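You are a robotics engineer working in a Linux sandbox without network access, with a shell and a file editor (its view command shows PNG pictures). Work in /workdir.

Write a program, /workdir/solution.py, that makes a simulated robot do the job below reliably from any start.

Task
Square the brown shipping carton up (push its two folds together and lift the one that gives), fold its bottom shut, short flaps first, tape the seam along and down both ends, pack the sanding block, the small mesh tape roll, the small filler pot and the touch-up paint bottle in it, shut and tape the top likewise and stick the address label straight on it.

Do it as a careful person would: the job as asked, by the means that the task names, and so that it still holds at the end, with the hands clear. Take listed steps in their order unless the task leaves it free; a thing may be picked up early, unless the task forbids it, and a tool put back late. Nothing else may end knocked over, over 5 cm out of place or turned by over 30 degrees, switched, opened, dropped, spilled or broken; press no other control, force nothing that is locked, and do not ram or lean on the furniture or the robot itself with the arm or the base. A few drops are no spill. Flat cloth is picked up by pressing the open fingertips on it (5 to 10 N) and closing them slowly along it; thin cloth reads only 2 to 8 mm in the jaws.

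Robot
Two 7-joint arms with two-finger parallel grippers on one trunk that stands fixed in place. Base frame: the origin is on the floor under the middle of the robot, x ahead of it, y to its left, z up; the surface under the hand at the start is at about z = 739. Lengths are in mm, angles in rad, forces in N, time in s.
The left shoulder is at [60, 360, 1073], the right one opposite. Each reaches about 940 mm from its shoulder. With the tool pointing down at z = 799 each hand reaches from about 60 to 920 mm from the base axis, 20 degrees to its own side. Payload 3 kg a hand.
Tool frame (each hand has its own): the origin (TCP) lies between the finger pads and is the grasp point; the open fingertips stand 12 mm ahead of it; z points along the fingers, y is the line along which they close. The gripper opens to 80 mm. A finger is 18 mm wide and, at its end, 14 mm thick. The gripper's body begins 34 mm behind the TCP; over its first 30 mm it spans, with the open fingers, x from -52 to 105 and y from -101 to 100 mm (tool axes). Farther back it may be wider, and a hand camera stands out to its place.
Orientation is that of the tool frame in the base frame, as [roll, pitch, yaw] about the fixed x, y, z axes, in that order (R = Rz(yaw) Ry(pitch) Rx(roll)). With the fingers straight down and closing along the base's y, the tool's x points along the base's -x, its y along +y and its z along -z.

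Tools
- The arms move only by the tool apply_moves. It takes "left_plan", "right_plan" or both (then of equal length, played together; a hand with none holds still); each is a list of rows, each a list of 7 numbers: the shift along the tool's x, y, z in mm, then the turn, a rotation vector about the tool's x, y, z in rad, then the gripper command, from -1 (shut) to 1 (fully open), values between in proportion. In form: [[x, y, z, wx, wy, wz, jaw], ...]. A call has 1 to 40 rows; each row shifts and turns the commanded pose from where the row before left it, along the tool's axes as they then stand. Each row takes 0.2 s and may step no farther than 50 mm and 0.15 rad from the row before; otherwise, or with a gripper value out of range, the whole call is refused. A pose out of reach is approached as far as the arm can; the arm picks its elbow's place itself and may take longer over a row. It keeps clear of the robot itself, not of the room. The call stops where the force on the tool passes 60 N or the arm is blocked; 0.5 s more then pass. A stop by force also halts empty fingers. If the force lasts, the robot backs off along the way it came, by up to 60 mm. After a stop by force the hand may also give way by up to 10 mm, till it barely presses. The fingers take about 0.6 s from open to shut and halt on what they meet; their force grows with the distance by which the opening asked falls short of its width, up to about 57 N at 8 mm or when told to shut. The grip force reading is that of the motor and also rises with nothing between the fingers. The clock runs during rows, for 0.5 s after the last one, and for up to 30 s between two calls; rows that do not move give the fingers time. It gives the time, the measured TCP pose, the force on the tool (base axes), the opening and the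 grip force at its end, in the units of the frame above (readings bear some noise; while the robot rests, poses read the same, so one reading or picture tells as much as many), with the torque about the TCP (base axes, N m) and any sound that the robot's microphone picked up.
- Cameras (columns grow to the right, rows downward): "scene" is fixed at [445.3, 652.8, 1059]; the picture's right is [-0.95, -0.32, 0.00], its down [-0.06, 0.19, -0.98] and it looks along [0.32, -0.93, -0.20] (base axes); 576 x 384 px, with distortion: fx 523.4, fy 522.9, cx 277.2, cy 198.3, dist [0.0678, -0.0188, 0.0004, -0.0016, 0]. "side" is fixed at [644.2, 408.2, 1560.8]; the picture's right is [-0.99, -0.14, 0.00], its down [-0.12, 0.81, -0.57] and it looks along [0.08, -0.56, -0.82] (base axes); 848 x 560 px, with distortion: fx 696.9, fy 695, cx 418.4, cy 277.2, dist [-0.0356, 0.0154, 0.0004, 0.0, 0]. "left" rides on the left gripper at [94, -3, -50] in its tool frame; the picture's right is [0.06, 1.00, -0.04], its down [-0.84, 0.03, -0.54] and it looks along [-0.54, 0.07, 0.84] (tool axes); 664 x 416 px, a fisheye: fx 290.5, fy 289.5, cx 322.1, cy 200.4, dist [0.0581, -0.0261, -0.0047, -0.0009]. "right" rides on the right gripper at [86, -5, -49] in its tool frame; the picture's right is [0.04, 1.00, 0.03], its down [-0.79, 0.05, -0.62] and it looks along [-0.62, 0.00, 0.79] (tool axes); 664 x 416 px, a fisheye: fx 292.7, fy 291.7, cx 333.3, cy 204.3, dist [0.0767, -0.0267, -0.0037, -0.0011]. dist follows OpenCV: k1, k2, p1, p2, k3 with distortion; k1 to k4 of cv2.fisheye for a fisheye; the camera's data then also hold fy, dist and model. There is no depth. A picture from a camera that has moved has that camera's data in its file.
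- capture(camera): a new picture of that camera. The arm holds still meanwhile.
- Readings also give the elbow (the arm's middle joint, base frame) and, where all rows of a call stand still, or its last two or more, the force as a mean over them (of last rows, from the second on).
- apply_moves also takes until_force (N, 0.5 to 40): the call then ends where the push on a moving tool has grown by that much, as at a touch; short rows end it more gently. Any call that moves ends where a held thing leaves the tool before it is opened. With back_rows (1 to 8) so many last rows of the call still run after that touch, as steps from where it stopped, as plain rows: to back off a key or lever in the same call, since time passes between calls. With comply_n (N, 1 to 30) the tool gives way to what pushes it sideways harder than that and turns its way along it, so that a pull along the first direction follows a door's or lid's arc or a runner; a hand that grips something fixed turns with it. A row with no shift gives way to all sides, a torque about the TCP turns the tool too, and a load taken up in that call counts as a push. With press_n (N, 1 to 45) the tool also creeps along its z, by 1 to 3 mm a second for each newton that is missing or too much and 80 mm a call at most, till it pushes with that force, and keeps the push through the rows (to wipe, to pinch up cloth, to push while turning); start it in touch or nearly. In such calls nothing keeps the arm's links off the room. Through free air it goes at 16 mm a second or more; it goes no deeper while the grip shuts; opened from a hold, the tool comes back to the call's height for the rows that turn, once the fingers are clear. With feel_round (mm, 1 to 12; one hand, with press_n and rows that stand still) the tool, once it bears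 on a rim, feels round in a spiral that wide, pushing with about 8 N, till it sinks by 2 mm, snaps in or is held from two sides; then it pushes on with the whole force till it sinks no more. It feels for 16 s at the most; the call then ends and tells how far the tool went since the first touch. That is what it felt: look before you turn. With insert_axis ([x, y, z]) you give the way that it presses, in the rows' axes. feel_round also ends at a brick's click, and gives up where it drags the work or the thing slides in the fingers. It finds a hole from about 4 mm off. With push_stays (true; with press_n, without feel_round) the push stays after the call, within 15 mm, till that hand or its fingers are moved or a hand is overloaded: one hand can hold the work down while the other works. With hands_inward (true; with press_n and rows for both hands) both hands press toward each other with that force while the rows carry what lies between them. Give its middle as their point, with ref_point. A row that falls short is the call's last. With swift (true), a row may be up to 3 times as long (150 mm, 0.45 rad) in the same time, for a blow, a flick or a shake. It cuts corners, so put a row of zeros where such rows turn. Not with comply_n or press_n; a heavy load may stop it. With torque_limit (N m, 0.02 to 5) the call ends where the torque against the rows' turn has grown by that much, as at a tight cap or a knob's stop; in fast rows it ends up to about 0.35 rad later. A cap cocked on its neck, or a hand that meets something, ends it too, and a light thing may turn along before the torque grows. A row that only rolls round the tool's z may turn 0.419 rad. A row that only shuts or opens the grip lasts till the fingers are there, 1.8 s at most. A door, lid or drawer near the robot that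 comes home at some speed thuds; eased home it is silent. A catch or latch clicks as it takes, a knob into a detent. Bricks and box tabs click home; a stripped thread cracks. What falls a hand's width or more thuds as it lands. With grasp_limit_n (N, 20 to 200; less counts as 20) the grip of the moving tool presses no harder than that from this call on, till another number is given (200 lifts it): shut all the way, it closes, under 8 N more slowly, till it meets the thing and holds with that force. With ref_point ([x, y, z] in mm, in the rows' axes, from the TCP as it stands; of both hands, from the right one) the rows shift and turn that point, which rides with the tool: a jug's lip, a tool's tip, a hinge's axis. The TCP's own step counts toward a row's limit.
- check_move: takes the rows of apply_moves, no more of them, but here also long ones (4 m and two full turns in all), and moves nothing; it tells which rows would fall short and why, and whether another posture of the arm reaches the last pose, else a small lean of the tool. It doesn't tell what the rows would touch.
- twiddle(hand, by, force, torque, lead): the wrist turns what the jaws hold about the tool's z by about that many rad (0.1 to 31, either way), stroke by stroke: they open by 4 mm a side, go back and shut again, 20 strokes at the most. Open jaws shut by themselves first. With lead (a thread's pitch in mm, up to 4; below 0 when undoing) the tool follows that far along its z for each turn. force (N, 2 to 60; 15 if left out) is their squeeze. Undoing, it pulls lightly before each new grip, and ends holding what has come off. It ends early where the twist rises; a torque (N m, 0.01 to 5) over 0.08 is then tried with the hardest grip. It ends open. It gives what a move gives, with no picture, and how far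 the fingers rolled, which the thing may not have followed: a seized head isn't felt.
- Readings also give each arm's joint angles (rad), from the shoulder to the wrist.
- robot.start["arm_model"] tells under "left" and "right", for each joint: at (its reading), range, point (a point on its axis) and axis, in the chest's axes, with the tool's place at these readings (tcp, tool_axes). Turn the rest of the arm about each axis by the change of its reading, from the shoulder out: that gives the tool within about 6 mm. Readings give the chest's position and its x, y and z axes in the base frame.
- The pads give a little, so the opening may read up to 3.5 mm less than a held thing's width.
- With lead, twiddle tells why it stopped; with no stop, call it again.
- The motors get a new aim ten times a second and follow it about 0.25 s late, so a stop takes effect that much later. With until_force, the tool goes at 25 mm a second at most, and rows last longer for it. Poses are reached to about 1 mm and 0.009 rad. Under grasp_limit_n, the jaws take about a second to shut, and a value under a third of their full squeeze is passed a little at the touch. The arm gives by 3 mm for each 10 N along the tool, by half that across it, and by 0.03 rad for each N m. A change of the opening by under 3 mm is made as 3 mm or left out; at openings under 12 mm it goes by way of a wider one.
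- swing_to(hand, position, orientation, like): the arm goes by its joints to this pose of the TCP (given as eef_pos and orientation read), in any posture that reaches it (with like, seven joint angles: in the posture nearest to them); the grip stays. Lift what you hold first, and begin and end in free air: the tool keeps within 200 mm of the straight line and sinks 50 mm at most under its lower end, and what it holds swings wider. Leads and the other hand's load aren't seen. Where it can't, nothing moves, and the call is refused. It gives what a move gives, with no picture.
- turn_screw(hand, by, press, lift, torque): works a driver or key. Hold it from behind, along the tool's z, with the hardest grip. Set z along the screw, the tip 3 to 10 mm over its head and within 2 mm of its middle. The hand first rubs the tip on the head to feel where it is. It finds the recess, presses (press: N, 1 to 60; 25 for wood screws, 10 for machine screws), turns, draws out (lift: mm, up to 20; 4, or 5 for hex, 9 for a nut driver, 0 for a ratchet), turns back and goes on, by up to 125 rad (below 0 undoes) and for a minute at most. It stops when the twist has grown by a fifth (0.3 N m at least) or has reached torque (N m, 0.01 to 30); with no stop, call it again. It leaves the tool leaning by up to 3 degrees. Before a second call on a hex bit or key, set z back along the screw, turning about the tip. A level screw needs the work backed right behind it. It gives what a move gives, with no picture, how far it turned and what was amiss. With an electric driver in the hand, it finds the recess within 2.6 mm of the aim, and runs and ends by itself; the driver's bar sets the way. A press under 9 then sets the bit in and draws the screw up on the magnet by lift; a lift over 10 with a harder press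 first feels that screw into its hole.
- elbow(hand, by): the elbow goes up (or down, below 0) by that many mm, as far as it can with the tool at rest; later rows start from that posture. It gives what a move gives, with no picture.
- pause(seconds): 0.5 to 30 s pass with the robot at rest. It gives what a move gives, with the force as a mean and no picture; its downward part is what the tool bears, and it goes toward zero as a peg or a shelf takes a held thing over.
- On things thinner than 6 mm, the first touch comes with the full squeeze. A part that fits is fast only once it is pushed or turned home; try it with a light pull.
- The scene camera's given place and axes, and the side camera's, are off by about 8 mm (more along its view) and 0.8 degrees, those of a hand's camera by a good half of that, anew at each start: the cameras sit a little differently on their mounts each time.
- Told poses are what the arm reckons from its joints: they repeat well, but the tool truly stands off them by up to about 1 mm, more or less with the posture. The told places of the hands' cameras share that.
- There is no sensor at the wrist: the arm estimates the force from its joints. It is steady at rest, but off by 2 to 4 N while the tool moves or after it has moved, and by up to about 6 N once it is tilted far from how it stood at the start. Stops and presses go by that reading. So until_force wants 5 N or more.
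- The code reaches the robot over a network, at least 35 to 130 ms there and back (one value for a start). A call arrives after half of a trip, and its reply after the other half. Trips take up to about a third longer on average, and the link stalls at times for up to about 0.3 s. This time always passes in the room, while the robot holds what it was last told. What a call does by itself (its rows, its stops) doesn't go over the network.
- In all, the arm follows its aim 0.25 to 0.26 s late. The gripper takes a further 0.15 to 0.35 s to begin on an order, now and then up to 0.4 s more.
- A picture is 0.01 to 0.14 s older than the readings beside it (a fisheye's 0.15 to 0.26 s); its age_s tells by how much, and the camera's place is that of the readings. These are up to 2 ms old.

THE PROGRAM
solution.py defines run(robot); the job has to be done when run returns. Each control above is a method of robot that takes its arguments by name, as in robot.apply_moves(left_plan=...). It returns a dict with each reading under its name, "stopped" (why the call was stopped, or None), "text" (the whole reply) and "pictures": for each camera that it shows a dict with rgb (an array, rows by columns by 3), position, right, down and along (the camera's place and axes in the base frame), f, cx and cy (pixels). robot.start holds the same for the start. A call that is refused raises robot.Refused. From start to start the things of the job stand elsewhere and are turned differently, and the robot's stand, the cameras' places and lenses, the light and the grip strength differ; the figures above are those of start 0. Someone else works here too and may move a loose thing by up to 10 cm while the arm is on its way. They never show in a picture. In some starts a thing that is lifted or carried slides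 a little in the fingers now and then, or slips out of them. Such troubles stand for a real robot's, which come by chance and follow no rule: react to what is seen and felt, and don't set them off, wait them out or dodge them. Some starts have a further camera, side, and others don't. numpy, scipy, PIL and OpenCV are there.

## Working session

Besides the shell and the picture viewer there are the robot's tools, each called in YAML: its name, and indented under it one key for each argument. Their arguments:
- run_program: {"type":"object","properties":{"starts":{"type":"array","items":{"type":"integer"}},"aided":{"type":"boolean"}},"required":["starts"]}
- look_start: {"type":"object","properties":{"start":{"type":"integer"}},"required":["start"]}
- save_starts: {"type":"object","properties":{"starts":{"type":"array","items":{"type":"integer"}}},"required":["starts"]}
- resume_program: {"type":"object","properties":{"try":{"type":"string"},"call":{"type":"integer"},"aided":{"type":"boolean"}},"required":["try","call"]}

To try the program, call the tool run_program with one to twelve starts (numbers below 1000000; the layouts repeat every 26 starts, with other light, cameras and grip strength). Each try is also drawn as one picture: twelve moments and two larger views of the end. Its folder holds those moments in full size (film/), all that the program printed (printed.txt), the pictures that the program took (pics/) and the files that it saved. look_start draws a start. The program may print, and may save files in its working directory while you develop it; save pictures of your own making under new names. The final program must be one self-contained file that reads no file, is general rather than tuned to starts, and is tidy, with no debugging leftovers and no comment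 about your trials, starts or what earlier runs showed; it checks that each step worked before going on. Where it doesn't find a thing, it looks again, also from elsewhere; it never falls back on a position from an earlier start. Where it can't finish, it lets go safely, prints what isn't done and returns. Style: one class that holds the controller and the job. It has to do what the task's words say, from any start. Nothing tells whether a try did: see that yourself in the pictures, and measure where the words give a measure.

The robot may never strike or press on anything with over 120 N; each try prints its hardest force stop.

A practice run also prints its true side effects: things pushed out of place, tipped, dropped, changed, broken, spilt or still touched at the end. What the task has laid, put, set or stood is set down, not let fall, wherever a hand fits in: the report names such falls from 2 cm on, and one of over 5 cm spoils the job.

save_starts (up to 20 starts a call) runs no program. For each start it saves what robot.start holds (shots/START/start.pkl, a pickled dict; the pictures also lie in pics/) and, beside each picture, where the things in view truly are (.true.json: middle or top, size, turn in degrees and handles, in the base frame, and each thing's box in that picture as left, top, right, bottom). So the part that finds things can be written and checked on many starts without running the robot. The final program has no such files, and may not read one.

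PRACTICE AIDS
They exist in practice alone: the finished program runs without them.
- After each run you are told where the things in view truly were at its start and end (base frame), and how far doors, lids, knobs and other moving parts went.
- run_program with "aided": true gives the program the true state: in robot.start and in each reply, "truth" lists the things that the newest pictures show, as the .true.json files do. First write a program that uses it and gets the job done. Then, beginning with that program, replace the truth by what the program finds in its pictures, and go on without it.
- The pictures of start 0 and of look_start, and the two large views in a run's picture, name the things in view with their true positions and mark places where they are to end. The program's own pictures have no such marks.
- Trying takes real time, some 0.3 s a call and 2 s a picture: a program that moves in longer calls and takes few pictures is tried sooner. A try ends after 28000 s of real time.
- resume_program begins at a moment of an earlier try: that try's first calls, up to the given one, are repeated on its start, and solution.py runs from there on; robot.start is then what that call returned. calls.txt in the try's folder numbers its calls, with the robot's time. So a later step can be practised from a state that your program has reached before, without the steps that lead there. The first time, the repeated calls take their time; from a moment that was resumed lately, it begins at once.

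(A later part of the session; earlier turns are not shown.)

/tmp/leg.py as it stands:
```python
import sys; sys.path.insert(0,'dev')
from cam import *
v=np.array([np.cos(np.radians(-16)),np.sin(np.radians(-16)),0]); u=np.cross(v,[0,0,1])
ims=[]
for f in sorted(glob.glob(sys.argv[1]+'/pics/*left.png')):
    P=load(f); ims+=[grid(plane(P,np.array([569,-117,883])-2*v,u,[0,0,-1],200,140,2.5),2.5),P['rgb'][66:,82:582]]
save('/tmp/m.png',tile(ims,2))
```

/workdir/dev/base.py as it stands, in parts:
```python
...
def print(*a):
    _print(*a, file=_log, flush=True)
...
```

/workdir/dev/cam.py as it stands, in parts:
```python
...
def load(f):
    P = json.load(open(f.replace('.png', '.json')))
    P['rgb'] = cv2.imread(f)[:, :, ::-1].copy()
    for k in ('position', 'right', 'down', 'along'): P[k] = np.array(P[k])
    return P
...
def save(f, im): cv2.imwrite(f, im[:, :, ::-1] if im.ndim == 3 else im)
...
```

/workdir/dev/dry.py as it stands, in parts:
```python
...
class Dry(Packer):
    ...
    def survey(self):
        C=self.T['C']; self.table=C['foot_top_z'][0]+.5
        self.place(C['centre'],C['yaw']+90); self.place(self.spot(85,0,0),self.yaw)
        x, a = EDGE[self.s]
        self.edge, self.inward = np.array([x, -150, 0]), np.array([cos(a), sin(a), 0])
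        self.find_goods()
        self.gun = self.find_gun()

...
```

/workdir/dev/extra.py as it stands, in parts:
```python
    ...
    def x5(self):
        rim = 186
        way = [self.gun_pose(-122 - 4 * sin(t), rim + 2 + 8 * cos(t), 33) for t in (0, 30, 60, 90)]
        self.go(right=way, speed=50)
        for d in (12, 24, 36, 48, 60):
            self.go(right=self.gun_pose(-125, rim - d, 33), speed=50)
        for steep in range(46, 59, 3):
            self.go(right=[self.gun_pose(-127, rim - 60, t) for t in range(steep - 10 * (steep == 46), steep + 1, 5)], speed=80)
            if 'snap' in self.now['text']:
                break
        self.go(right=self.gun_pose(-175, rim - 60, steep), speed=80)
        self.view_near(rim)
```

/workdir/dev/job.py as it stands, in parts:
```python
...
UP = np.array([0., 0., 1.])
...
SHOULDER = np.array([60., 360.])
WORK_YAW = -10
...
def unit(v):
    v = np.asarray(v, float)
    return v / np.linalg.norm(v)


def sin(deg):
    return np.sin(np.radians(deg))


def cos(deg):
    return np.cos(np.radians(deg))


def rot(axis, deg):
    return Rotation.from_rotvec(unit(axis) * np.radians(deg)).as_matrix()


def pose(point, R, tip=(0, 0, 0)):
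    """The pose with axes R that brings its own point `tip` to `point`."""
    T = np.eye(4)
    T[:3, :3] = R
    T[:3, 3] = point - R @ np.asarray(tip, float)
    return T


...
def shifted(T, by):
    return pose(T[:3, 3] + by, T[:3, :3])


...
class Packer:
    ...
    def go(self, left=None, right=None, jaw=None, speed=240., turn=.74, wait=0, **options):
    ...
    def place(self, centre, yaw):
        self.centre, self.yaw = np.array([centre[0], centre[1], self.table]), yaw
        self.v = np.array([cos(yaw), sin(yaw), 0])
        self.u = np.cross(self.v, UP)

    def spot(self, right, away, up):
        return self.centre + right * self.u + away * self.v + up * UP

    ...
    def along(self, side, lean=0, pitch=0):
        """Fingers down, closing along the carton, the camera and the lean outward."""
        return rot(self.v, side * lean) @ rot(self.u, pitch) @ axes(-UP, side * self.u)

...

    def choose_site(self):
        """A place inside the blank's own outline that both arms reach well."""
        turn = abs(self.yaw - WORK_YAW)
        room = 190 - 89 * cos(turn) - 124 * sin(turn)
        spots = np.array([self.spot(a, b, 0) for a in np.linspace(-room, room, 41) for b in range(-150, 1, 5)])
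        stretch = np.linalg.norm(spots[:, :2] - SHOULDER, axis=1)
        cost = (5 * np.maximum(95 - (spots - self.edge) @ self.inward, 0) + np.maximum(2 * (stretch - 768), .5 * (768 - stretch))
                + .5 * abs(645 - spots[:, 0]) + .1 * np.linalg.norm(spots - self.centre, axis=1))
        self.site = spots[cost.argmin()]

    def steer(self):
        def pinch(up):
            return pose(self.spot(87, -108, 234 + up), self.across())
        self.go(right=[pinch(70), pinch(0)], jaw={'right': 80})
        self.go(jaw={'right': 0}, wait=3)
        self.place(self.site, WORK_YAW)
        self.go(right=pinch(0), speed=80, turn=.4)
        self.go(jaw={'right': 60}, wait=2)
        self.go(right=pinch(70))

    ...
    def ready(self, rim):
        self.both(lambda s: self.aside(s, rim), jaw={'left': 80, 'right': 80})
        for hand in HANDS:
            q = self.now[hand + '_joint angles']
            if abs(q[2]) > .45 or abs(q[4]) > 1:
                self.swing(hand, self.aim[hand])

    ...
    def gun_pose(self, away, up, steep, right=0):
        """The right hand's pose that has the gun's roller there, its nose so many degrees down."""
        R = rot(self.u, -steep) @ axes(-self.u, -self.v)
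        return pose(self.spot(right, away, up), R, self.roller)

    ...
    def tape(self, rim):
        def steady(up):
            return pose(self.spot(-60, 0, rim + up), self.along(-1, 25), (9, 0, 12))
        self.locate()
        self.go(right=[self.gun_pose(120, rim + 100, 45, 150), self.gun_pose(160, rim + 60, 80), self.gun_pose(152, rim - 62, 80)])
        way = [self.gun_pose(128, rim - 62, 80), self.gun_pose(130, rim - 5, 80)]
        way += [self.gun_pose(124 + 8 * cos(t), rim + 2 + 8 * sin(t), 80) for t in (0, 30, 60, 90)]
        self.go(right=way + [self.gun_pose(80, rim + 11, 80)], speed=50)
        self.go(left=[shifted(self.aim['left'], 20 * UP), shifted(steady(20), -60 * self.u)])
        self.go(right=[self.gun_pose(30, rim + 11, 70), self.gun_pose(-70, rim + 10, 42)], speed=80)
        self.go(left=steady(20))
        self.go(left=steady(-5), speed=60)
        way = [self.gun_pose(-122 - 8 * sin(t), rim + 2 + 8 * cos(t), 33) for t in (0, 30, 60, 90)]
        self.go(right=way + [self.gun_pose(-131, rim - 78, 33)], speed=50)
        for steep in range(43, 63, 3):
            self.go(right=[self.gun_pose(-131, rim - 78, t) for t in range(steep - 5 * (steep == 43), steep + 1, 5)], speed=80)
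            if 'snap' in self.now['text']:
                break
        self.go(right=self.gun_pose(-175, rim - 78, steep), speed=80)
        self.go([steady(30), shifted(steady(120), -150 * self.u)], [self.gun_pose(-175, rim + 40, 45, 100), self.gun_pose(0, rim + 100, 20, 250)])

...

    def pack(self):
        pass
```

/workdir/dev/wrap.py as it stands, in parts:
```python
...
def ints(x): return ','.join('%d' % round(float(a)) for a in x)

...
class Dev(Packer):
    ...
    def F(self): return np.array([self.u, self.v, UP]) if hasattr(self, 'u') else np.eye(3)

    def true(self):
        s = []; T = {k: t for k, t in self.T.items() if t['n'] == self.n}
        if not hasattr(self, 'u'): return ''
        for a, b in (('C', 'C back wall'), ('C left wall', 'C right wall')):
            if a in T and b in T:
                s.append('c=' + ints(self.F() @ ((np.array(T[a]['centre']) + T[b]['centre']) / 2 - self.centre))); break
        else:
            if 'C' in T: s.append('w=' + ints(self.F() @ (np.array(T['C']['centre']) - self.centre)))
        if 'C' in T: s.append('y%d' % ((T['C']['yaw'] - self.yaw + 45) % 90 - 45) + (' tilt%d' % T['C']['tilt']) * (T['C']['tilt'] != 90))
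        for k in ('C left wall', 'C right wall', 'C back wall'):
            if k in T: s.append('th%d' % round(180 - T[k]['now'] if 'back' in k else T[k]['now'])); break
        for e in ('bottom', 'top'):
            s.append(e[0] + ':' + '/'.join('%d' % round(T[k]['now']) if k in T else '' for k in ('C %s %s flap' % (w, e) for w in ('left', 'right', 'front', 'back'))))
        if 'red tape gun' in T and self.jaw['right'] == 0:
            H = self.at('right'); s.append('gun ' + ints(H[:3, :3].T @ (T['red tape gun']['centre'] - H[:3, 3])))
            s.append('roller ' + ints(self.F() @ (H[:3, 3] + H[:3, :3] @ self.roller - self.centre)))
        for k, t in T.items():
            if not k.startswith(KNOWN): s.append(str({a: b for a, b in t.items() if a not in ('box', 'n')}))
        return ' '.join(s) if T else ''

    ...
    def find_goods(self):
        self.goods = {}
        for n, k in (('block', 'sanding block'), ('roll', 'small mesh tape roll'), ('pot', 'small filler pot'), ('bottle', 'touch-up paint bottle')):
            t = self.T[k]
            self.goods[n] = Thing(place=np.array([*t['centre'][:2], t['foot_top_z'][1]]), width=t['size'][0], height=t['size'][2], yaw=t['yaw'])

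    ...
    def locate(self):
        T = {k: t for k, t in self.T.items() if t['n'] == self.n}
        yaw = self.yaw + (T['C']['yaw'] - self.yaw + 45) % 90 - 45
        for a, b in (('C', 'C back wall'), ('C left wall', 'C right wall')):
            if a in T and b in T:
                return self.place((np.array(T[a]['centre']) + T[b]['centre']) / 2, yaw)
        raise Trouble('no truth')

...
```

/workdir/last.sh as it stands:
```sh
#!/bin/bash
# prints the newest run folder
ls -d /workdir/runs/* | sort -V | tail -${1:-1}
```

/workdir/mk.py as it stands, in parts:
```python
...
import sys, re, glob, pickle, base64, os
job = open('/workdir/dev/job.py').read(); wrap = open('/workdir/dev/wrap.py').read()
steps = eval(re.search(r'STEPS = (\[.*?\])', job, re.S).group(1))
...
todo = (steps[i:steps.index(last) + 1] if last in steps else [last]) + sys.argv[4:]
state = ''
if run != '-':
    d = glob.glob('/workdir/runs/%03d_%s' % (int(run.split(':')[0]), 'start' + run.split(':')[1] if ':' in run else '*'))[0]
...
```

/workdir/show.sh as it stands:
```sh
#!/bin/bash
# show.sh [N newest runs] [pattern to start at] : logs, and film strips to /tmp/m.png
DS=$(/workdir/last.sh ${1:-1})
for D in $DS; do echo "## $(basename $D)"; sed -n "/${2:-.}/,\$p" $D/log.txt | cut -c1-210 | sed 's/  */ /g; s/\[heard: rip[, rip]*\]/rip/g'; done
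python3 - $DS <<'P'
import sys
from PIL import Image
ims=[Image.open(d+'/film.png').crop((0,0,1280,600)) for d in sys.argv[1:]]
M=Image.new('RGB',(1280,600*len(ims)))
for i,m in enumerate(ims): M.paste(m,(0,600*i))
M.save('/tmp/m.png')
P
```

View /tmp/m.png

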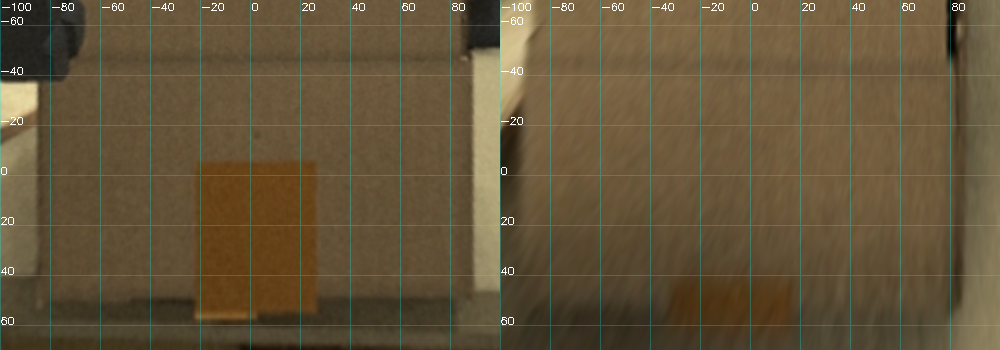

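```bash
cd /workdir && sed -i 's/way = \[self.gun_pose(-122 - 4 \* sin(t), rim + 2 + 8 \* cos(t), 33)/way = [self.gun_pose(-124 - 10 * sin(t), rim + 2 + 8 * cos(t), 33)/' dev/extra.py; AFTER=x1 ./mk.py 40 tape_bottom x5
```

```text
resume 040_start11 call 57
```

resume_program:
  try: "040_start11"
  call: 57
  aided: true

```text
start 11: the program ran to its end; ended at 158 s after 12 calls; force stops 0; side effects: owner gun is still touched; picture: runs/045_start11/film.png
truly, at the start (base frame, mm): brown shipping carton middle [745.0, -183.0, 748.0], turned -131.0 degrees; sanding block middle [701.0, 80.0, 764.0], turned 71.0 degrees; brown shipping carton inside top [711.0, -154.0, 835.0], turned -131.0 degrees; small mesh tape roll middle [849.0, 84.0, 775.0], turned 29.0 degrees; small filler pot middle [739.0, 137.0, 778.0], turned -75.0 degrees; touch-up paint bottle middle [822.0, 8.0, 785.0], turned 43.0 degrees; address label middle [867.0, -390.0, 821.0], turned -104.0 degrees; brown shipping carton back bottom flap middle [563.0, -250.0, 758.0], turned to 0.0 degrees (shut 90.0, open 0.0); brown shipping carton right bottom flap middle [542.0, -279.0, 751.0], turned to -0.0 degrees (shut 90.0, open 0.0); brown shipping carton back wall middle [633.0, -311.0, 758.0], turned to 178.0 degrees (shut 90.0, open 0.0); touch-up goods board middle [777.0, 78.0, 752.0], turned -122.0 degrees; brown shipping carton front bottom flap middle [674.0, -121.0, 748.0], turned to 0.0 degrees (shut 90.0, open 0.0); brown shipping carton back top flap middle [704.0, -373.0, 758.0], turned to 0.0 degrees (shut 90.0, open 0.0); brown shipping carton left bottom flap middle [700.0, -97.0, 755.0], turned to 0.0 degrees (shut 90.0, open 0.0); brown shipping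 carton left wall middle [768.0, -157.0, 755.0], turned to 2.0 degrees (shut 90.0, open 0.0)
truly, at the end (base frame, mm): brown shipping carton middle [712.0, -63.0, 883.0], turned 167.0 degrees; sanding block middle [701.0, 80.0, 764.0], turned 71.0 degrees; brown shipping carton inside top [692.0, -148.0, 927.0], turned 167.0 degrees; small mesh tape roll middle [849.0, 84.0, 775.0], turned 29.0 degrees; small filler pot middle [739.0, 137.0, 778.0], turned -75.0 degrees; touch-up paint bottle middle [822.0, 8.0, 785.0], turned 43.0 degrees; address label middle [867.0, -390.0, 821.0], turned -104.0 degrees; red tape gun middle [492.0, -405.0, 1129.0], turned -16.0 degrees; brown shipping carton right wall middle [570.0, -119.0, 883.0], turned to 87.7 degrees (shut 90.0, open 0.0); brown shipping carton right bottom flap middle [612.0, -130.0, 930.0], turned to 89.8 degrees (shut 90.0, open 0.0); brown shipping carton right top flap middle [571.0, -119.0, 793.0], turned to 1.1 degrees (shut 90.0, open 0.0); brown shipping carton back bottom flap middle [675.0, -189.0, 933.0], turned to 90.1 degrees (shut 90.0, open 0.0); brown shipping carton front bottom flap middle [702.0, -105.0, 933.0], turned to 90.1 degrees (shut 90.0, open 0.0); brown shipping carton back wall middle [665.0, -231.0, 883.0], turned to 92.3 degrees (shut 90.0, open 0.0); brown shipping carton back top flap middle [666.0, -230.0, 789.0], turned to 1.1 degrees (shut 90.0, open 0.0); brown shipping carton front top flap middle [712.0, -63.0, 789.0], turned to -0.4 degrees (shut 90.0, open 0.0)
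truly, parts that move: brown shipping carton back bottom flap turns from 90 (shut) to 0 (open) degrees: 0 at the start, 0 to 90.1 on the way, 90.1 at the end; brown shipping carton right bottom flap turns from 90 (shut) to 0 (open) degrees: -0 at the start, -0 to 89.8 on the way, 89.8 at the end; brown shipping carton back wall turns from 90 (shut) to 0 (open) degrees: 178 at the start, 92.3 to 178 on the way, 92.3 at the end; brown shipping carton front bottom flap turns from 90 (shut) to 0 (open) degrees: 0 at the start, 0 to 90.1 on the way, 90.1 at the end; brown shipping carton back top flap turns from 90 (shut) to 0 (open) degrees: 0 at the start, 0 to 1.1 on the way, 1.1 at the end; brown shipping carton left bottom flap turns from 90 (shut) to 0 (open) degrees: 0 at the start, 0 to 89.8 on the way, 89.8 at the end; brown shipping carton left wall turns from 90 (shut) to 0 (open) degrees: 2 at the start, 2 to 87.7 on the way, 87.7 at the end; brown shipping carton right wall turns from 90 (shut) to 0 (open) degrees: 87.7 at the start, 87.7 to 87.7 on the way, 87.7 at the end
```

```bash
cd /workdir && cat $(./last.sh)/log.txt | sed 's/ th88.*gun/ gun/; s/  */ /g' | cut -c1-160; python3 /tmp/leg.py $(./last.sh)
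```

```text
== x5 t=139
58 x5:567 L 0,-1,13 R 0,-1,0 | c=0,-1,136 y0 gun -42,17,0 roller 0,-136,186 [heard: rip, rip, rip] [heard: rip, rip, rip] [heard: rip]
59 x5:569 L 1,5,12 R 0,-4,-1 | c=-2,5,136 y3 gun -42,18,0 roller -1,-132,168 [heard: rip]
60 x5:569 L 1,5,12 R 0,-5,-2 | c=-2,5,136 y3 gun -42,17,0 roller -1,-131,156 
61 x5:569 L 2,6,12 R -1,-5,-1 | c=-2,5,136 y3 gun -42,18,0 roller -1,-131,144 [heard: rip]
62 x5:569 L 2,6,12 R 0,-4,-1 | c=-2,5,136 y3 gun -42,17,0 roller -1,-131,133 
63 x5:569 L 1,5,12 R -1,-5,-1 | c=-2,5,136 y3 gun -42,17,0 roller -1,-131,121 
64 x5:571 L 1,5,12 R -1,-2,-2 | c=-2,4,136 y3 gun -42,17,0 roller 0,-131,122 
65 x5:571 L 1,5,12 R 0,-4,-1 | c=-3,4,136 y3 gun -42,17,0 roller -1,-132,124 [heard: snap]
66 x5:574 L 0,3,11 R -1,1,-3 | c=-3,3,136 y3 gun -42,17,0 roller 0,-175,125 
67 view_near:522 L 0,1,1 R -3,2,-2 | c=-2,3,136 y3 gun -42,17,0 roller 300,1,286 
68 view_near:523 L 1,0,0 R -1,2,-3 | w=-89,2,136 y3 gun -42,17,0 roller 300,1,287 
```

View /tmp/m.png

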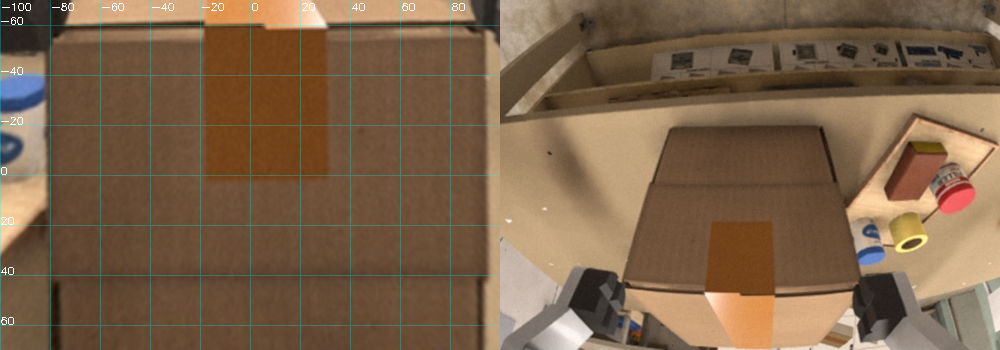

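```bash
cd /workdir
grep -o "^[0-9]* tape.*" runs/033_start11/log.txt | sed 's/ L .*roller//' | head -7; cat > /tmp/a.py <<'E'
import sys; sys.path.insert(0,'/workdir/dev')
from dry import *
for s in range(13):
    d=Dry(s); d.survey(); d.choose_site(); c0=d.centre; d.place(d.site,-10)
    o='%2d blank(%d,%d) '%(s,(c0-d.centre)@d.u,(c0-d.centre)@d.v)
    for n,g in d.goods.items():
        p=g.place-d.centre; o+='%s(%d,%d) r%d '%(n[:3],p@d.u+89,p@d.v,np.linalg.norm(g.place[:2]-SHOULDER))
        if n=='block': o+='y%d '%((g.yaw+10+90)%180-90)
    G=list(d.goods.values()); o+='min %d'%min(np.linalg.norm((a.place-b.place)[:2]) for a in G for b in G if a is not b)
    t=d.T['touch-up goods board']; print(o,t['size'])
print(d.T['sanding block'])
E
python3 /tmp/a.py
```

```text
52 tape:336 -1,152,123   
53 tape:339 -1,81,200    [heard: rip, rip, rip]
54 tape:340 -1,80,200   
55 tape:341 0,-67,200    [heard: rip, rip, rip]
56 tape:342 0,-67,200   
57 tape:343 0,-67,200   
58 tape:345 0,-134,105    [heard: rip, rip]
 0 blank(80,27) blo(-108,13) r697 y84 rol(-188,153) r815 pot(-192,19) r683 bot(-116,161) r838 min 73 [190.0, 277.0, 12.0]
 1 blank(92,21) blo(-127,35) r702 y-80 rol(-218,16) r661 pot(-210,190) r833 bot(-137,170) r829 min 76 [181.0, 305.0, 13.0]Traceback (most recent call last):
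  File "/tmp/a.py", line 10, in <module>
    t=d.T['touch-up goods board']; print(o,t['size'])
      ~~~^^^^^^^^^^^^^^^^^^^^^^^^
KeyError: 'touch-up goods board'
```

```bash
cd /workdir && sed -i "s/t=d.T\['touch-up goods board'\]; print(o,t\['size'\])/print(o)/" /tmp/a.py; python3 /tmp/a.py | tail -12
```

```text
 2 blank(43,59) blo(-253,8) r681 y-78 rol(-332,131) r794 pot(-354,-3) r658 bot(-240,149) r822 min 93
 3 blank(-58,36) blo(-405,101) r774 y-53 rol(-320,133) r799 pot(-279,30) r696 bot(-340,-15) r651 min 76
 4 blank(46,28) blo(-219,126) r789 y-73 rol(-259,-28) r631 pot(-164,-41) r632 bot(-136,129) r805 min 82
 5 blank(12,38) blo(-241,73) r737 y35 rol(-203,-7) r661 pot(-352,-14) r650 bot(-379,70) r737 min 88
 6 blank(44,24) blo(-297,133) r794 y-87 rol(-249,-24) r638 pot(-179,6) r679 bot(-212,159) r825 min 77
 7 blank(8,61) blo(-237,-82) r600 y-43 rol(-344,5) r692 pot(-263,32) r715 bot(-319,-132) r553 min 85
 8 blank(22,2) blo(-264,-21) r643 y71 rol(-344,-34) r631 pot(-373,110) r778 bot(-286,101) r765 min 81
 9 blank(52,12) blo(-232,61) r726 y-8 rol(-351,77) r742 pot(-386,-9) r658 bot(-253,-7) r656 min 72
10 blank(-40,29) blo(-273,166) r832 y10 rol(-372,48) r718 pot(-387,127) r798 bot(-278,61) r726 min 80
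11 blank(96,64) blo(-138,19) r699 y81 rol(-168,164) r835 pot(-201,46) r714 bot(-88,150) r839 min 68
12 blank(-83,26) blo(-447,116) r798 y73 rol(-370,160) r828 pot(-336,5) r670 bot(-440,-36) r647 min 89
{'name': 'sanding block', 'centre': [857.0, 401.0, 762.0], 'size': [49.0, 84.0, 26.0], 'yaw': 63.0, 'tilt': 0, 'foot_top_z': [749.0, 775.0], 'box': [340, 292, 377, 326]}
```

```bash
cd /workdir && python3 - <<'E'
import json,glob
seen={}
for f in sorted(glob.glob('shots/*/pics/*.true.json')):
    J=json.load(open(f))
    for k in J:
        if k!='things' and k not in seen: seen[k]=1; print(k,str(J[k])[:400])
    for t in J['things']:
        if t['name'] not in seen and ('label' in t['name'] or 'goal' in str(t)): seen[t['name']]=1; print(f,t)
E
python3 - <<'E'
import sys; sys.path.insert(0,'/workdir/dev')
from dry import *
for s in range(13):
    d=Dry(s); d.survey(); d.choose_site(); d.place(d.site,-10)
    t=d.T.get('address label')
    if t:
        p=np.array(t['centre'])-d.centre; print(s,'u%d v%d z%d'%(p@d.u,p@d.v,p[2]),t['centre'][:2],'yaw',t['yaw']+90,t['size'],t['tilt'],'gun',d.gun[0][:2],round(np.degrees(np.arctan2(*d.gun[1][1::-1]))))
E
```

```text
time_s 0.0
shots/0/pics/000_left.true.json {'name': 'address label', 'centre': [844.0, -407.0, 814.0], 'size': [76.0, 114.0, 0.0], 'yaw': -101.0, 'tilt': 0, 'foot_top_z': [813.0, 814.0], 'box': [26, 262, 65, 305]}
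0 u218 v251 z75 [844.0, -407.0] yaw -11.0 [76.0, 114.0, 0.0] 0 gun [ 660. -570.] -57
1 u247 v260 z74 [820.0, -469.0] yaw -12.0 [76.0, 114.0, 0.0] 0 gun [ 560. -600.] 60
2 u93 v281 z74 [892.0, -353.0] yaw -17.0 [76.0, 114.0, 0.0] 0 gun [ 704. -545.] -19
3 u86 v264 z75 [894.0, -264.0] yaw -19.0 [76.0, 114.0, 0.0] 0 gun [ 700. -400.] 0
4 u137 v301 z74 [914.0, -329.0] yaw 0.0 [76.0, 114.0, 0.0] 0 gun [ 800. -500.] 25
5 u111 v267 z74 [890.0, -291.0] yaw 1.0 [76.0, 114.0, 0.0] 0 gun [ 700. -470.] 20
6 u141 v273 z74 [888.0, -326.0] yaw -18.0 [76.0, 114.0, 0.0] 0 gun [ 700. -500.] 0
7 u70 v300 z74 [955.0, -223.0] yaw 13.0 [76.0, 114.0, 0.0] 0 gun [ 790. -480.] 70
8 u87 v256 z74 [884.0, -267.0] yaw 4.0 [76.0, 114.0, 0.0] 0 gun [ 702. -464.] -39
9 u126 v248 z74 [868.0, -306.0] yaw -17.0 [76.0, 114.0, 0.0] 0 gun [ 687. -520.] 45
10 u32 v298 z75 [937.0, -215.0] yaw 0.0 [76.0, 114.0, 0.0] 0 gun [ 724. -390.] 13
11 u206 v264 z74 [867.0, -390.0] yaw -14.0 [76.0, 114.0, 0.0] 0 gun [ 650. -580.] -35
12 u32 v289 z74 [929.0, -190.0] yaw -2.0 [76.0, 114.0, 0.0] 0 gun [ 780. -340.] -10
```

```bash
cd /workdir && python3 - <<'E'
s=open('dev/job.py').read()
a=s.index("    def pack(self")
s=s[:a]+'''    def clearance(self, T, jaw, things):
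        """How far the hand at this pose keeps from these upright things."""
        parts = [(x, s * (jaw / 2 + y), z) for x in (-10, 0, 10) for s in (-1, 1) for y, z in ((0, 12), (14, 12), (21, -6), (26, -20))]
        parts += [(s * x, y, z) for s in (-1, 1) for y in range(-100, 101, 20) for x, z in ((21, -34), (32, -55), (32, -100))]
        parts += [(x, y, z) for x in (-52, 75, 108) for y in (-16, 16) for z in (-43, -85)]
        points = np.array(parts) @ T[:3, :3].T + T[:3, 3]
        least = 99
        for thing in things:
            p = (points - thing.place) @ rot(UP, thing.yaw)
            radius = thing.width / 2 * (thing.width == thing.length)
            d = abs(p[:, :2]) - [thing.width / 2 - radius, thing.length / 2 - radius]
            beside = np.linalg.norm(np.maximum(d, 0), axis=1) + np.minimum(d.max(axis=1), 0) - radius
            least = min(least, np.maximum(beside, p[:, 2]).min())
        return least

    def plan_grip(self, name):
        thing = self.goods[name]
        others = [g for g in self.goods.values() if g is not thing] + [Thing(place=self.spot(0, 0, 190), width=248, length=178, yaw=self.yaw)]
        away = np.r_[thing.place[:2] - SHOULDER, 0]
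        lean = rot(np.cross(away, UP), np.interp(np.linalg.norm(away), [780, 880], [0, 28]))
        turns = np.arange(-120, 91, 5) if name != 'block' else (thing.yaw - self.yaw + 90) % 180 - np.array([90, 270])
        grips = [(pose(thing.place - (3 if name == 'roll' else 7) * UP, lean @ rot(UP, t) @ self.along(-1)), t) for t in turns if t >= -120]
        return min(grips, key=lambda g: abs(g[1]) - 10 * min(self.clearance(g[0], thing.width + 14, others), 12))[0]

    def pick(self, name):
        grip = self.plan_grip(name)
        width = self.goods[name].width
        above = shifted(grip, (self.table + 270 - grip[2, 3]) * UP - 20 * unit(np.r_[grip[:2, 3] - SHOULDER, 0]))
        self.go(left=[above, shifted(grip, 60 * UP)], jaw={'left': min(width + 14, 80)})
        self.go(left=grip, speed=80)
        self.go(jaw={'left': 0}, wait=2, grasp_limit_n=20)
        self.go(left=shifted(grip, 70 * UP), speed=100)
        self.go(left=above)
        del self.goods[name]
        return width, grip[2, 3] - self.table - 6

    def pack(self):
        def inside(away, up, tilt=0):
            return pose(self.spot(27, away, up), self.along(-1, 0, tilt))
        self.ready(186)
        for name, end in (('pot', 1), ('bottle', -1), ('roll', 0), ('block', 0)):
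            floor = 8 if end else 4 if name == 'roll' else 4 + height
            height = self.goods[name].height
            width, hang = self.pick(name)
            self.go(left=inside(0, 270))
            self.locate()
            self.go(left=[inside(0, 170), inside(0, 130)], speed=120)
            self.go(left=inside(end * 30, floor + hang + 12, end * 8), speed=100)
            self.go(left=inside(end * 30, floor + hang - 8, end * 8), until_force=6)
            self.go(jaw={'left': width + 8}, wait=2)
            if end:
                self.go(left=[inside(end * 30, 28 + height, end * 8), inside(-end * 12, 28 + height, -end * 2)], speed=120)
                self.go(left=inside(-end * 18, 28 + height, -end * 2), jaw={'left': 0}, wait=4)
                self.go(left=[inside(-end * 18, 48, -end * 2), inside(end * 14, 48, end * 2)], speed=50)
                self.go(jaw={'left': 2 * (116 - width - 14 - 24)}, wait=2)
            self.go(left=[shifted(self.aim['left'], 60 * UP), inside(0, 170)], speed=120)
            self.go(left=inside(0, 270))
'''
s=s.replace('''        way = [self.gun_pose(-122 - 8 * sin(t), rim + 2 + 8 * cos(t), 33) for t in (0, 30, 60, 90)]
        self.go(right=way + [self.gun_pose(-131, rim - 78, 33)], speed=50)
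        for steep in range(43, 63, 3):
            self.go(right=[self.gun_pose(-131, rim - 78, t) for t in range(steep - 5 * (steep == 43), steep + 1, 5)], speed=80)
            if 'snap' in self.now['text']:
                break
        self.go(right=self.gun_pose(-175, rim - 78, steep), speed=80)
''','''        way = [self.gun_pose(-124 - 10 * sin(t), rim + 2 + 8 * cos(t), 36) for t in (0, 30, 60, 90)]
        self.go(right=way + [self.gun_pose(-125, rim - 10, 36), self.gun_pose(-125, rim - 50, 36)], speed=50)
        for steep in range(49, 62, 3):
            self.go(right=[self.gun_pose(-127, rim - 50, t) for t in range(steep - 10 * (steep == 49), steep + 1, 5)], speed=80)
            if 'snap' in self.now['text']:
                break
        self.go(right=self.gun_pose(-160, rim - 40, steep), speed=80)
''').replace("rim - 62, 80","rim - 52, 80").replace("self.gun_pose(-175, rim + 40, 45, 100)","self.gun_pose(-150, rim + 40, 55, 100)")
open('dev/job.py','w').write(s)
for f in ('dev/wrap.py','dev/dry.py'):
    s=open(f).read()
    s=s.replace("width=t['size'][0], height","width=t['size'][0], length=t['size'][n == 'block'], height")
    if 'wrap' in f:
        s=s.replace("""        for k, t in T.items():
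            if not""","""        for k in ('small filler pot', 'touch-up paint bottle', 'small mesh tape roll', 'sanding block', 'address label'):
            if k in T:
                now = (ints(self.F() @ (np.array(T[k]['centre']) - self.centre)), T[k]['tilt']); was = self.__dict__.setdefault('was', {}).get(k)
                if was is not None and np.linalg.norm(np.subtract(was, T[k]['centre'])) > 1.5: s.append('%s %s t%d' % (k.split()[-1], *now) + ' y%d' % (T[k]['yaw'] - self.yaw + 90) * ('label' in k))
                self.was[k] = T[k]['centre']
        for k, t in T.items():
            if not""")
        s=s.replace("""            s.append(e[0] + ':' + '/'.join('%d' % round(T[k]['now']) if k in T else '' for k in ('C %s %s flap' % (w, e) for w in ('left', 'right', 'front', 'back'))))
""","""            now = np.array([self.T[k]['now'] if k in self.T else 0 for k in ('C %s %s flap' % (w, e) for w in ('left', 'right', 'front', 'back'))])
            if abs(now - self.__dict__.setdefault('was', {}).get(e, 0)).max() > 2.5: s.append(e[0] + ':' + ints(now)); self.was[e] = now
""")
    open(f,'w').write(s)
E
cat > dev/extra.py <<'E'

    def x0(self):
        self.find_goods()
E
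python3 - <<'E'
s=open('/workdir/mk.py').read()
s=s.replace("state = ''\n","todo = os.environ.get('PRE', '').split() + todo\nstate = ''\n")
open('/workdir/mk.py','w').write(s)
E
PRE=x0 ./mk.py 39 pack pack; OMP_NUM_THREADS=1 python3 dev/dry.py pack return_again
```

```text
resume 039_start11 call 84
 0 (634.0, -148.0, -15.0, -22.0, 0.0) 
 1 (606.0, -180.0, -15.0, 3.0, 15.0) fold_short:292 palm-wrist 13
 2 (631.0, -212.0, -15.0, 0.0, 0.0) pack:439 lq4 50,lMISS 251; pack:441 lMISS 231,lq4 50; pack:442 lMISS 234,lq4 50; pack:443 lMISS 269,lq4 50; pack:444 lMISS 269,lq4 50; pack:446 lMISS 253,lq4 50; pack:447 lMISS 257,lq4 50; pack:448 lMISS 286,lq4 50; pack:449 lMISS 269,lq4 50; pack:450 lMISS 253,lq4 50; pack:451 lMISS 251,lq4 50; pick:423 lMISS 124,lq4 50; ready:259 lMISS 98,lq4 50; fold_short:292 palm-wrist 5
 3 (649.0, -133.0, 35.0, 0.0, 0.0) 
 4 (641.0, -141.0, -15.0, 0.0, 0.0) 
 5 (646.0, -135.0, 0.0, 0.0, 0.0) 
 6 (644.0, -139.0, 40.0, 0.0, 0.0) 
 7 (672.0, -102.0, -15.0, 0.0, 0.0) fold_short:292 lq6 -13; tape:342 rq4 53
 8 (647.0, -136.0, -35.0, -43.0, -3.0) 
 9 (645.0, -138.0, -15.0, -11.0, -1.0) 
10 (649.0, -131.0, -15.0, 0.0, 0.0) 
11 (643.0, -141.0, -35.0, -34.0, -17.0) 
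12 (649.0, -108.0, -15.0, 0.0, 0.0) fold_short:292 lq6 -10
```

resume_program:
  try: "039_start11"
  call: 84
  aided: true

```text
start 11: the program ran to its end; ended at 222 s after 14 calls; force stops 0; side effects: owner filler is still touched; picture: runs/046_start11/film.png
truly, at the start (base frame, mm): brown shipping carton middle [745.0, -183.0, 748.0], turned -131.0 degrees; sanding block middle [701.0, 80.0, 764.0], turned 71.0 degrees; brown shipping carton inside top [711.0, -154.0, 835.0], turned -131.0 degrees; small mesh tape roll middle [849.0, 84.0, 775.0], turned 29.0 degrees; small filler pot middle [739.0, 137.0, 778.0], turned -75.0 degrees; touch-up paint bottle middle [822.0, 8.0, 785.0], turned 43.0 degrees; address label middle [867.0, -390.0, 821.0], turned -104.0 degrees; brown shipping carton back bottom flap middle [563.0, -250.0, 758.0], turned to 0.0 degrees (shut 90.0, open 0.0); brown shipping carton right bottom flap middle [542.0, -279.0, 751.0], turned to -0.0 degrees (shut 90.0, open 0.0); brown shipping carton back wall middle [633.0, -311.0, 758.0], turned to 178.0 degrees (shut 90.0, open 0.0); touch-up goods board middle [777.0, 78.0, 752.0], turned -122.0 degrees; brown shipping carton front bottom flap middle [674.0, -121.0, 748.0], turned to 0.0 degrees (shut 90.0, open 0.0); brown shipping carton back top flap middle [704.0, -373.0, 758.0], turned to 0.0 degrees (shut 90.0, open 0.0); brown shipping carton left bottom flap middle [700.0, -97.0, 755.0], turned to 0.0 degrees (shut 90.0, open 0.0); brown shipping carton left wall middle [768.0, -157.0, 755.0], turned to 2.0 degrees (shut 90.0, open 0.0)
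truly, at the end (base frame, mm): brown shipping carton middle [682.0, -61.0, 799.0], turned -12.0 degrees; sanding block middle [702.0, 81.0, 764.0], turned 72.0 degrees; small mesh tape roll middle [851.0, 88.0, 775.0], turned 30.0 degrees; small filler pot middle [692.0, -180.0, 779.0], turned -76.0 degrees; touch-up paint bottle middle [825.0, 11.0, 785.0], turned 44.0 degrees; address label middle [867.0, -390.0, 821.0], turned -104.0 degrees; brown shipping carton back wall middle [653.0, -232.0, 799.0], turned to 92.2 degrees (shut 90.0, open 0.0); brown shipping carton back bottom flap middle [662.0, -190.0, 748.0], turned to 90.0 degrees (shut 90.0, open 0.0); brown shipping carton front bottom flap middle [673.0, -103.0, 748.0], turned to 90.0 degrees (shut 90.0, open 0.0); brown shipping carton back top flap middle [653.0, -231.0, 892.0], turned to 1.1 degrees (shut 90.0, open 0.0); brown shipping carton left bottom flap middle [591.0, -129.0, 752.0], turned to 89.7 degrees (shut 90.0, open 0.0); brown shipping carton left wall middle [548.0, -122.0, 799.0], turned to 87.8 degrees (shut 90.0, open 0.0); brown shipping carton right wall middle [787.0, -172.0, 799.0], turned to 87.8 degrees (shut 90.0, open 0.0); brown shipping carton front top flap middle [682.0, -62.0, 893.0], turned to 1.2 degrees (shut 90.0, open 0.0); brown shipping carton left top flap middle [547.0, -121.0, 889.0], turned to -1.4 degrees (shut 90.0, open 0.0); brown shipping carton right top flap middle [786.0, -172.0, 889.0], turned to 0.6 degrees (shut 90.0, open 0.0)
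truly, parts that move: brown shipping carton back bottom flap turns from 90 (shut) to 0 (open) degrees: 0 at the start, 0 to 90.1 on the way, 90 at the end; brown shipping carton right bottom flap turns from 90 (shut) to 0 (open) degrees: -0 at the start, -0 to 89.8 on the way, 89.7 at the end; brown shipping carton back wall turns from 90 (shut) to 0 (open) degrees: 178 at the start, 92.2 to 178 on the way, 92.2 at the end; brown shipping carton front bottom flap turns from 90 (shut) to 0 (open) degrees: 0 at the start, 0 to 90.1 on the way, 90 at the end; brown shipping carton back top flap turns from 90 (shut) to 0 (open) degrees: 0 at the start, 0 to 7.4 on the way, 1.1 at the end; brown shipping carton left bottom flap turns from 90 (shut) to 0 (open) degrees: 0 at the start, 0 to 89.8 on the way, 89.7 at the end; brown shipping carton left wall turns from 90 (shut) to 0 (open) degrees: 2 at the start, 2 to 87.8 on the way, 87.8 at the end; brown shipping carton front top flap turns from 90 (shut) to 0 (open) degrees: 0.9 at the start, 0.7 to 7.6 on the way, 1.2 at the end
```

```bash
cd /workdir && ./show.sh 1 | sed 's/ R [-0-9,]* / /; s/ th88//' | cut -c1-200
```

```text
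## 046_start11
== x0 t=194
== pack t=194
85 ready:259 L 0,1,0 | c=-3,2,52 y-2 b:90,90,90,90 
86 pick:423 L 1,0,0 | c=-3,2,52 y-2 
87 pick:424 L -1,0,1 | c=-3,2,52 y-2 
88 pick:425 L -1,0,1 | c=-3,2,52 y-2 pot -292,48,32 t0 
89 pick:426 L 0,-1,-1 | c=-3,2,52 y-2 pot -292,48,102 t0 
90 pick:427 L 0,0,-2 | c=-3,2,52 y-2 pot -294,27,250 t0 
91 pack:439 L 2,1,-1 | c=-3,2,52 y-2 pot 27,2,248 t0 
92 pack:441 L 0,1,-2 | c=0,0,52 y0 pot 28,3,110 t0 
93 pack:442 L 1,0,0 | c=0,5,52 y1 pot 28,36,46 t8 
94 pack:443 L 0,1,1 | c=0,5,52 y1 pot 27,35,34 t8 stopped in row 1 (left hand): the force on the tool changed by as much [stopped in row 1 (left hand): the force on the tool changed by as much 
95 pack:444 L 0,1,1 | c=0,5,52 y1 
96 pack:446 L 1,1,1 | c=0,5,52 y1 
97 pack:447 L 0,2,1 | c=0,3,52 y0 pot 27,33,32 t7 
98 pack:448 L -1,-9,31 | c=3,24,52 y0 pot 31,55,32 t7 MISS left 4,3,20 0.03 q [ 0.6 1.2 0.3 0.9 -0.4 1.1 -0.9]
 left joints allow a turn about the tool's z of: [2.793, -3.142] 
TROUBLE strict
```

```bash
cd /workdir && python3 -c "
from PIL import Image
import sys
Image.open('$(./last.sh)/film.png').crop((0,400,1280,1000)).save('/tmp/m.png')"
```

```text
(no output)
```

View /tmp/m.png

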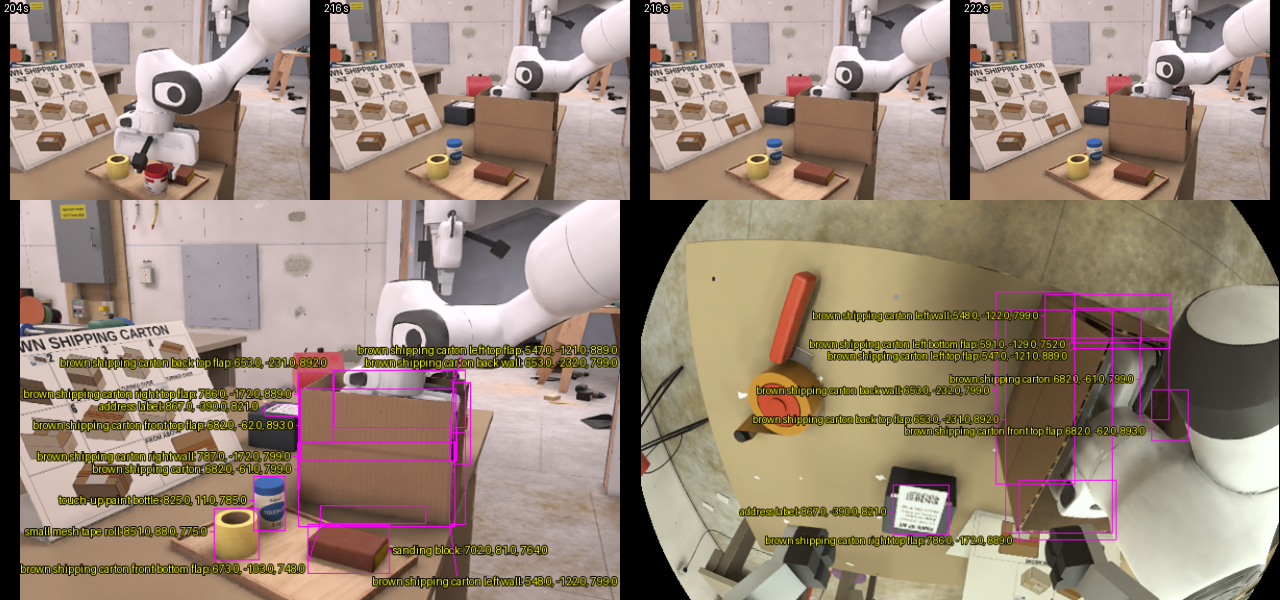

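```bash
cd /workdir && python3 - <<'E'
s=open('dev/job.py').read()
a=s.index("    def pack(self")
s=s[:a]+'''    def inside(self, up, tilt=0):
        """The left hand's pose in the carton; a tilt takes its fingers toward an end."""
        return pose(self.spot(27, np.interp(tilt, [-22, -8, 8, 22], [-36, -21, 21, 36]), up), self.along(-1, 0, tilt))

    def pack(self):
        self.ready(186)
        for name, tilt in (('pot', 22), ('bottle', -18), ('roll', 0), ('block', 0)):
            floor = 8 if tilt else 4 if name == 'roll' else 4 + height
            height = self.goods[name].height
            width, hang = self.pick(name)
            down = floor + hang * cos(tilt) + width / 2 * abs(sin(tilt))
            self.go(left=self.inside(270))
            self.locate()
            self.go(left=[self.inside(170), self.inside(135), self.inside(120, tilt), self.inside(down + 10, tilt)], speed=120)
            self.go(left=self.inside(down - 8, tilt), until_force=6)
            self.go(jaw={'left': width + (20 if tilt else 8)}, wait=2)
            self.go(left=[self.inside(105, tilt), self.inside(120)], speed=120)
            if name == 'bottle':
                self.go(jaw={'left': 0}, wait=2)
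                self.go(left=self.inside(48), speed=60)
                self.go(jaw={'left': 40}, wait=1)
                self.go(jaw={'left': 80}, wait=1)
                self.go(jaw={'left': 60}, wait=1)
            self.go(left=self.inside(270))
'''
a=s.index("    def choose_site(self"); b=s.index("    def steer(")
s=s[:a]+'''    def choose_site(self):
        """A place that both arms reach well, within the blank's own outline or well clear of the goods."""
        turn = abs(self.yaw - WORK_YAW)
        room = 190 - 89 * cos(turn) - 124 * sin(turn)
        spots = np.array([self.spot(a, b, 0) for a in np.arange(-200, room, 4) for b in range(-150, 1, 5)])
        stretch = np.linalg.norm(spots[:, :2] - SHOULDER, axis=1)
        gaps = {name: np.linalg.norm(np.maximum(abs((g.place - spots) @ rot(UP, WORK_YAW))[:, :2] - [130, 89], 0), axis=1) for name, g in self.goods.items()}
        crowded = np.maximum(np.minimum((self.centre - spots) @ self.u - room, 125 - np.min(list(gaps.values()), axis=0)), 110 - gaps['block'])
        cost = (5 * np.maximum(95 - (spots - self.edge) @ self.inward, 0) + 5 * np.maximum(crowded, 0) + np.maximum(2 * (stretch - 762), .5 * (762 - stretch))
                + .5 * abs(645 - spots[:, 0]) + .1 * np.linalg.norm(spots - self.centre, axis=1))
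        self.site = spots[cost.argmin()]

'''+s[b:]
open('dev/job.py','w').write(s)
E
cat > /tmp/a.py <<'E'
import sys; sys.path.insert(0,'/workdir/dev')
from dry import *
for s in range(13):
    d=Dry(s); d.survey(); d.choose_site(); d.place(d.site,-10); t=d.T.get('touch-up goods board'); o=''
    if t:
        C=np.array([t['centre']+rot(UP,t['yaw'])@[a*t['size'][0]/2,b*t['size'][1]/2,0] for a in (-1,1) for b in np.linspace(-1,1,21)])
        o='corner %d gap %d'%(max(min(np.linalg.norm((c-g.place)[:2]) for g in d.goods.values()) for c in C), np.linalg.norm(np.maximum(abs((C-d.centre)@rot(UP,-10))[:,:2]-[135,89],0),axis=1).min())
    print(s,d.site[:2].round(),round(np.linalg.norm(d.site[:2]-SHOULDER)),round((d.site-d.edge)@d.inward),o,end='; ')
E
python3 /tmp/a.py; PRE=x0 ./mk.py 39 pack pack
```

```text
0 [ 627. -150.] 763 111 corner 105 gap 67; 1 [ 602. -175.] 762 114 corner 103 gap 72; 2 [ 645. -126.] 760 109 ; 3 [ 653. -120.] 762 99 ; 4 [ 645. -127.] 762 105 ; 5 [ 642. -131.] 761 100 corner 119 gap 114; 6 [ 646. -128.] 762 124 ; 7 [670. -95.] 761 95 ; 8 [ 644. -129.] 761 136 corner 107 gap 204; 9 [ 644. -128.] 761 129 corner 127 gap 114; 10 [ 645. -127.] 761 103 ; 11 [ 645. -145.] 773 96 corner 98 gap 36; 12 [ 649. -104.] 750 104 ; resume 039_start11 call 84
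```

resume_program:
  try: "039_start11"
  call: 84
  aided: true

```text
start 11: the program ran to its end; ended at 229 s after 16 calls; force stops 0; side effects: small filler pot was let fall 3 cm into its place; picture: runs/047_start11/film.png
truly, at the start (base frame, mm): brown shipping carton middle [745.0, -183.0, 748.0], turned -131.0 degrees; sanding block middle [701.0, 80.0, 764.0], turned 71.0 degrees; brown shipping carton inside top [711.0, -154.0, 835.0], turned -131.0 degrees; small mesh tape roll middle [849.0, 84.0, 775.0], turned 29.0 degrees; small filler pot middle [739.0, 137.0, 778.0], turned -75.0 degrees; touch-up paint bottle middle [822.0, 8.0, 785.0], turned 43.0 degrees; address label middle [867.0, -390.0, 821.0], turned -104.0 degrees; brown shipping carton back bottom flap middle [563.0, -250.0, 758.0], turned to 0.0 degrees (shut 90.0, open 0.0); brown shipping carton right bottom flap middle [542.0, -279.0, 751.0], turned to -0.0 degrees (shut 90.0, open 0.0); brown shipping carton back wall middle [633.0, -311.0, 758.0], turned to 178.0 degrees (shut 90.0, open 0.0); touch-up goods board middle [777.0, 78.0, 752.0], turned -122.0 degrees; brown shipping carton front bottom flap middle [674.0, -121.0, 748.0], turned to 0.0 degrees (shut 90.0, open 0.0); brown shipping carton back top flap middle [704.0, -373.0, 758.0], turned to 0.0 degrees (shut 90.0, open 0.0); brown shipping carton left bottom flap middle [700.0, -97.0, 755.0], turned to 0.0 degrees (shut 90.0, open 0.0); brown shipping carton left wall middle [768.0, -157.0, 755.0], turned to 2.0 degrees (shut 90.0, open 0.0)
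truly, at the end (base frame, mm): brown shipping carton middle [666.0, -56.0, 799.0], turned -14.0 degrees; sanding block middle [702.0, 81.0, 764.0], turned 72.0 degrees; small mesh tape roll middle [851.0, 88.0, 775.0], turned 30.0 degrees; touch-up paint bottle middle [829.0, 11.0, 785.0], turned 41.0 degrees; address label middle [867.0, -390.0, 821.0], turned -104.0 degrees; touch-up goods board middle [778.0, 80.0, 752.0], turned -121.0 degrees; brown shipping carton front top flap middle [666.0, -56.0, 893.0], turned to -0.1 degrees (shut 90.0, open 0.0); brown shipping carton right top flap middle [768.0, -170.0, 889.0], turned to -1.7 degrees (shut 90.0, open 0.0); brown shipping carton right wall middle [767.0, -170.0, 799.0], turned to 87.7 degrees (shut 90.0, open 0.0); brown shipping carton back top flap middle [631.0, -228.0, 893.0], turned to -1.5 degrees (shut 90.0, open 0.0); brown shipping carton right bottom flap middle [724.0, -161.0, 752.0], turned to 89.7 degrees (shut 90.0, open 0.0); brown shipping carton front bottom flap middle [655.0, -98.0, 748.0], turned to 90.0 degrees (shut 90.0, open 0.0); brown shipping carton left top flap middle [530.0, -113.0, 889.0], turned to 0.3 degrees (shut 90.0, open 0.0); brown shipping carton back bottom flap middle [641.0, -185.0, 748.0], turned to 90.0 degrees (shut 90.0, open 0.0); brown shipping carton back wall middle [631.0, -226.0, 799.0], turned to 92.3 degrees (shut 90.0, open 0.0); brown shipping carton left bottom flap middle [572.0, -121.0, 752.0], turned to 89.7 degrees (shut 90.0, open 0.0)
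truly, parts that move: brown shipping carton back bottom flap turns from 90 (shut) to 0 (open) degrees: 0 at the start, 0 to 90 on the way, 90 at the end; brown shipping carton right bottom flap turns from 90 (shut) to 0 (open) degrees: -0 at the start, -0 to 89.7 on the way, 89.7 at the end; brown shipping carton back wall turns from 90 (shut) to 0 (open) degrees: 178 at the start, 92.2 to 178 on the way, 92.3 at the end; brown shipping carton front bottom flap turns from 90 (shut) to 0 (open) degrees: 0 at the start, 0 to 90 on the way, 90 at the end; brown shipping carton back top flap turns from 90 (shut) to 0 (open) degrees: 0 at the start, -1.5 to 1.1 on the way, -1.5 at the end; brown shipping carton left bottom flap turns from 90 (shut) to 0 (open) degrees: 0 at the start, 0 to 89.7 on the way, 89.7 at the end; brown shipping carton left wall turns from 90 (shut) to 0 (open) degrees: 2 at the start, 2 to 87.8 on the way, 87.7 at the end; brown shipping carton front top flap turns from 90 (shut) to 0 (open) degrees: 1.2 at the start, -0.1 to 1.2 on the way, -0.1 at the end
```

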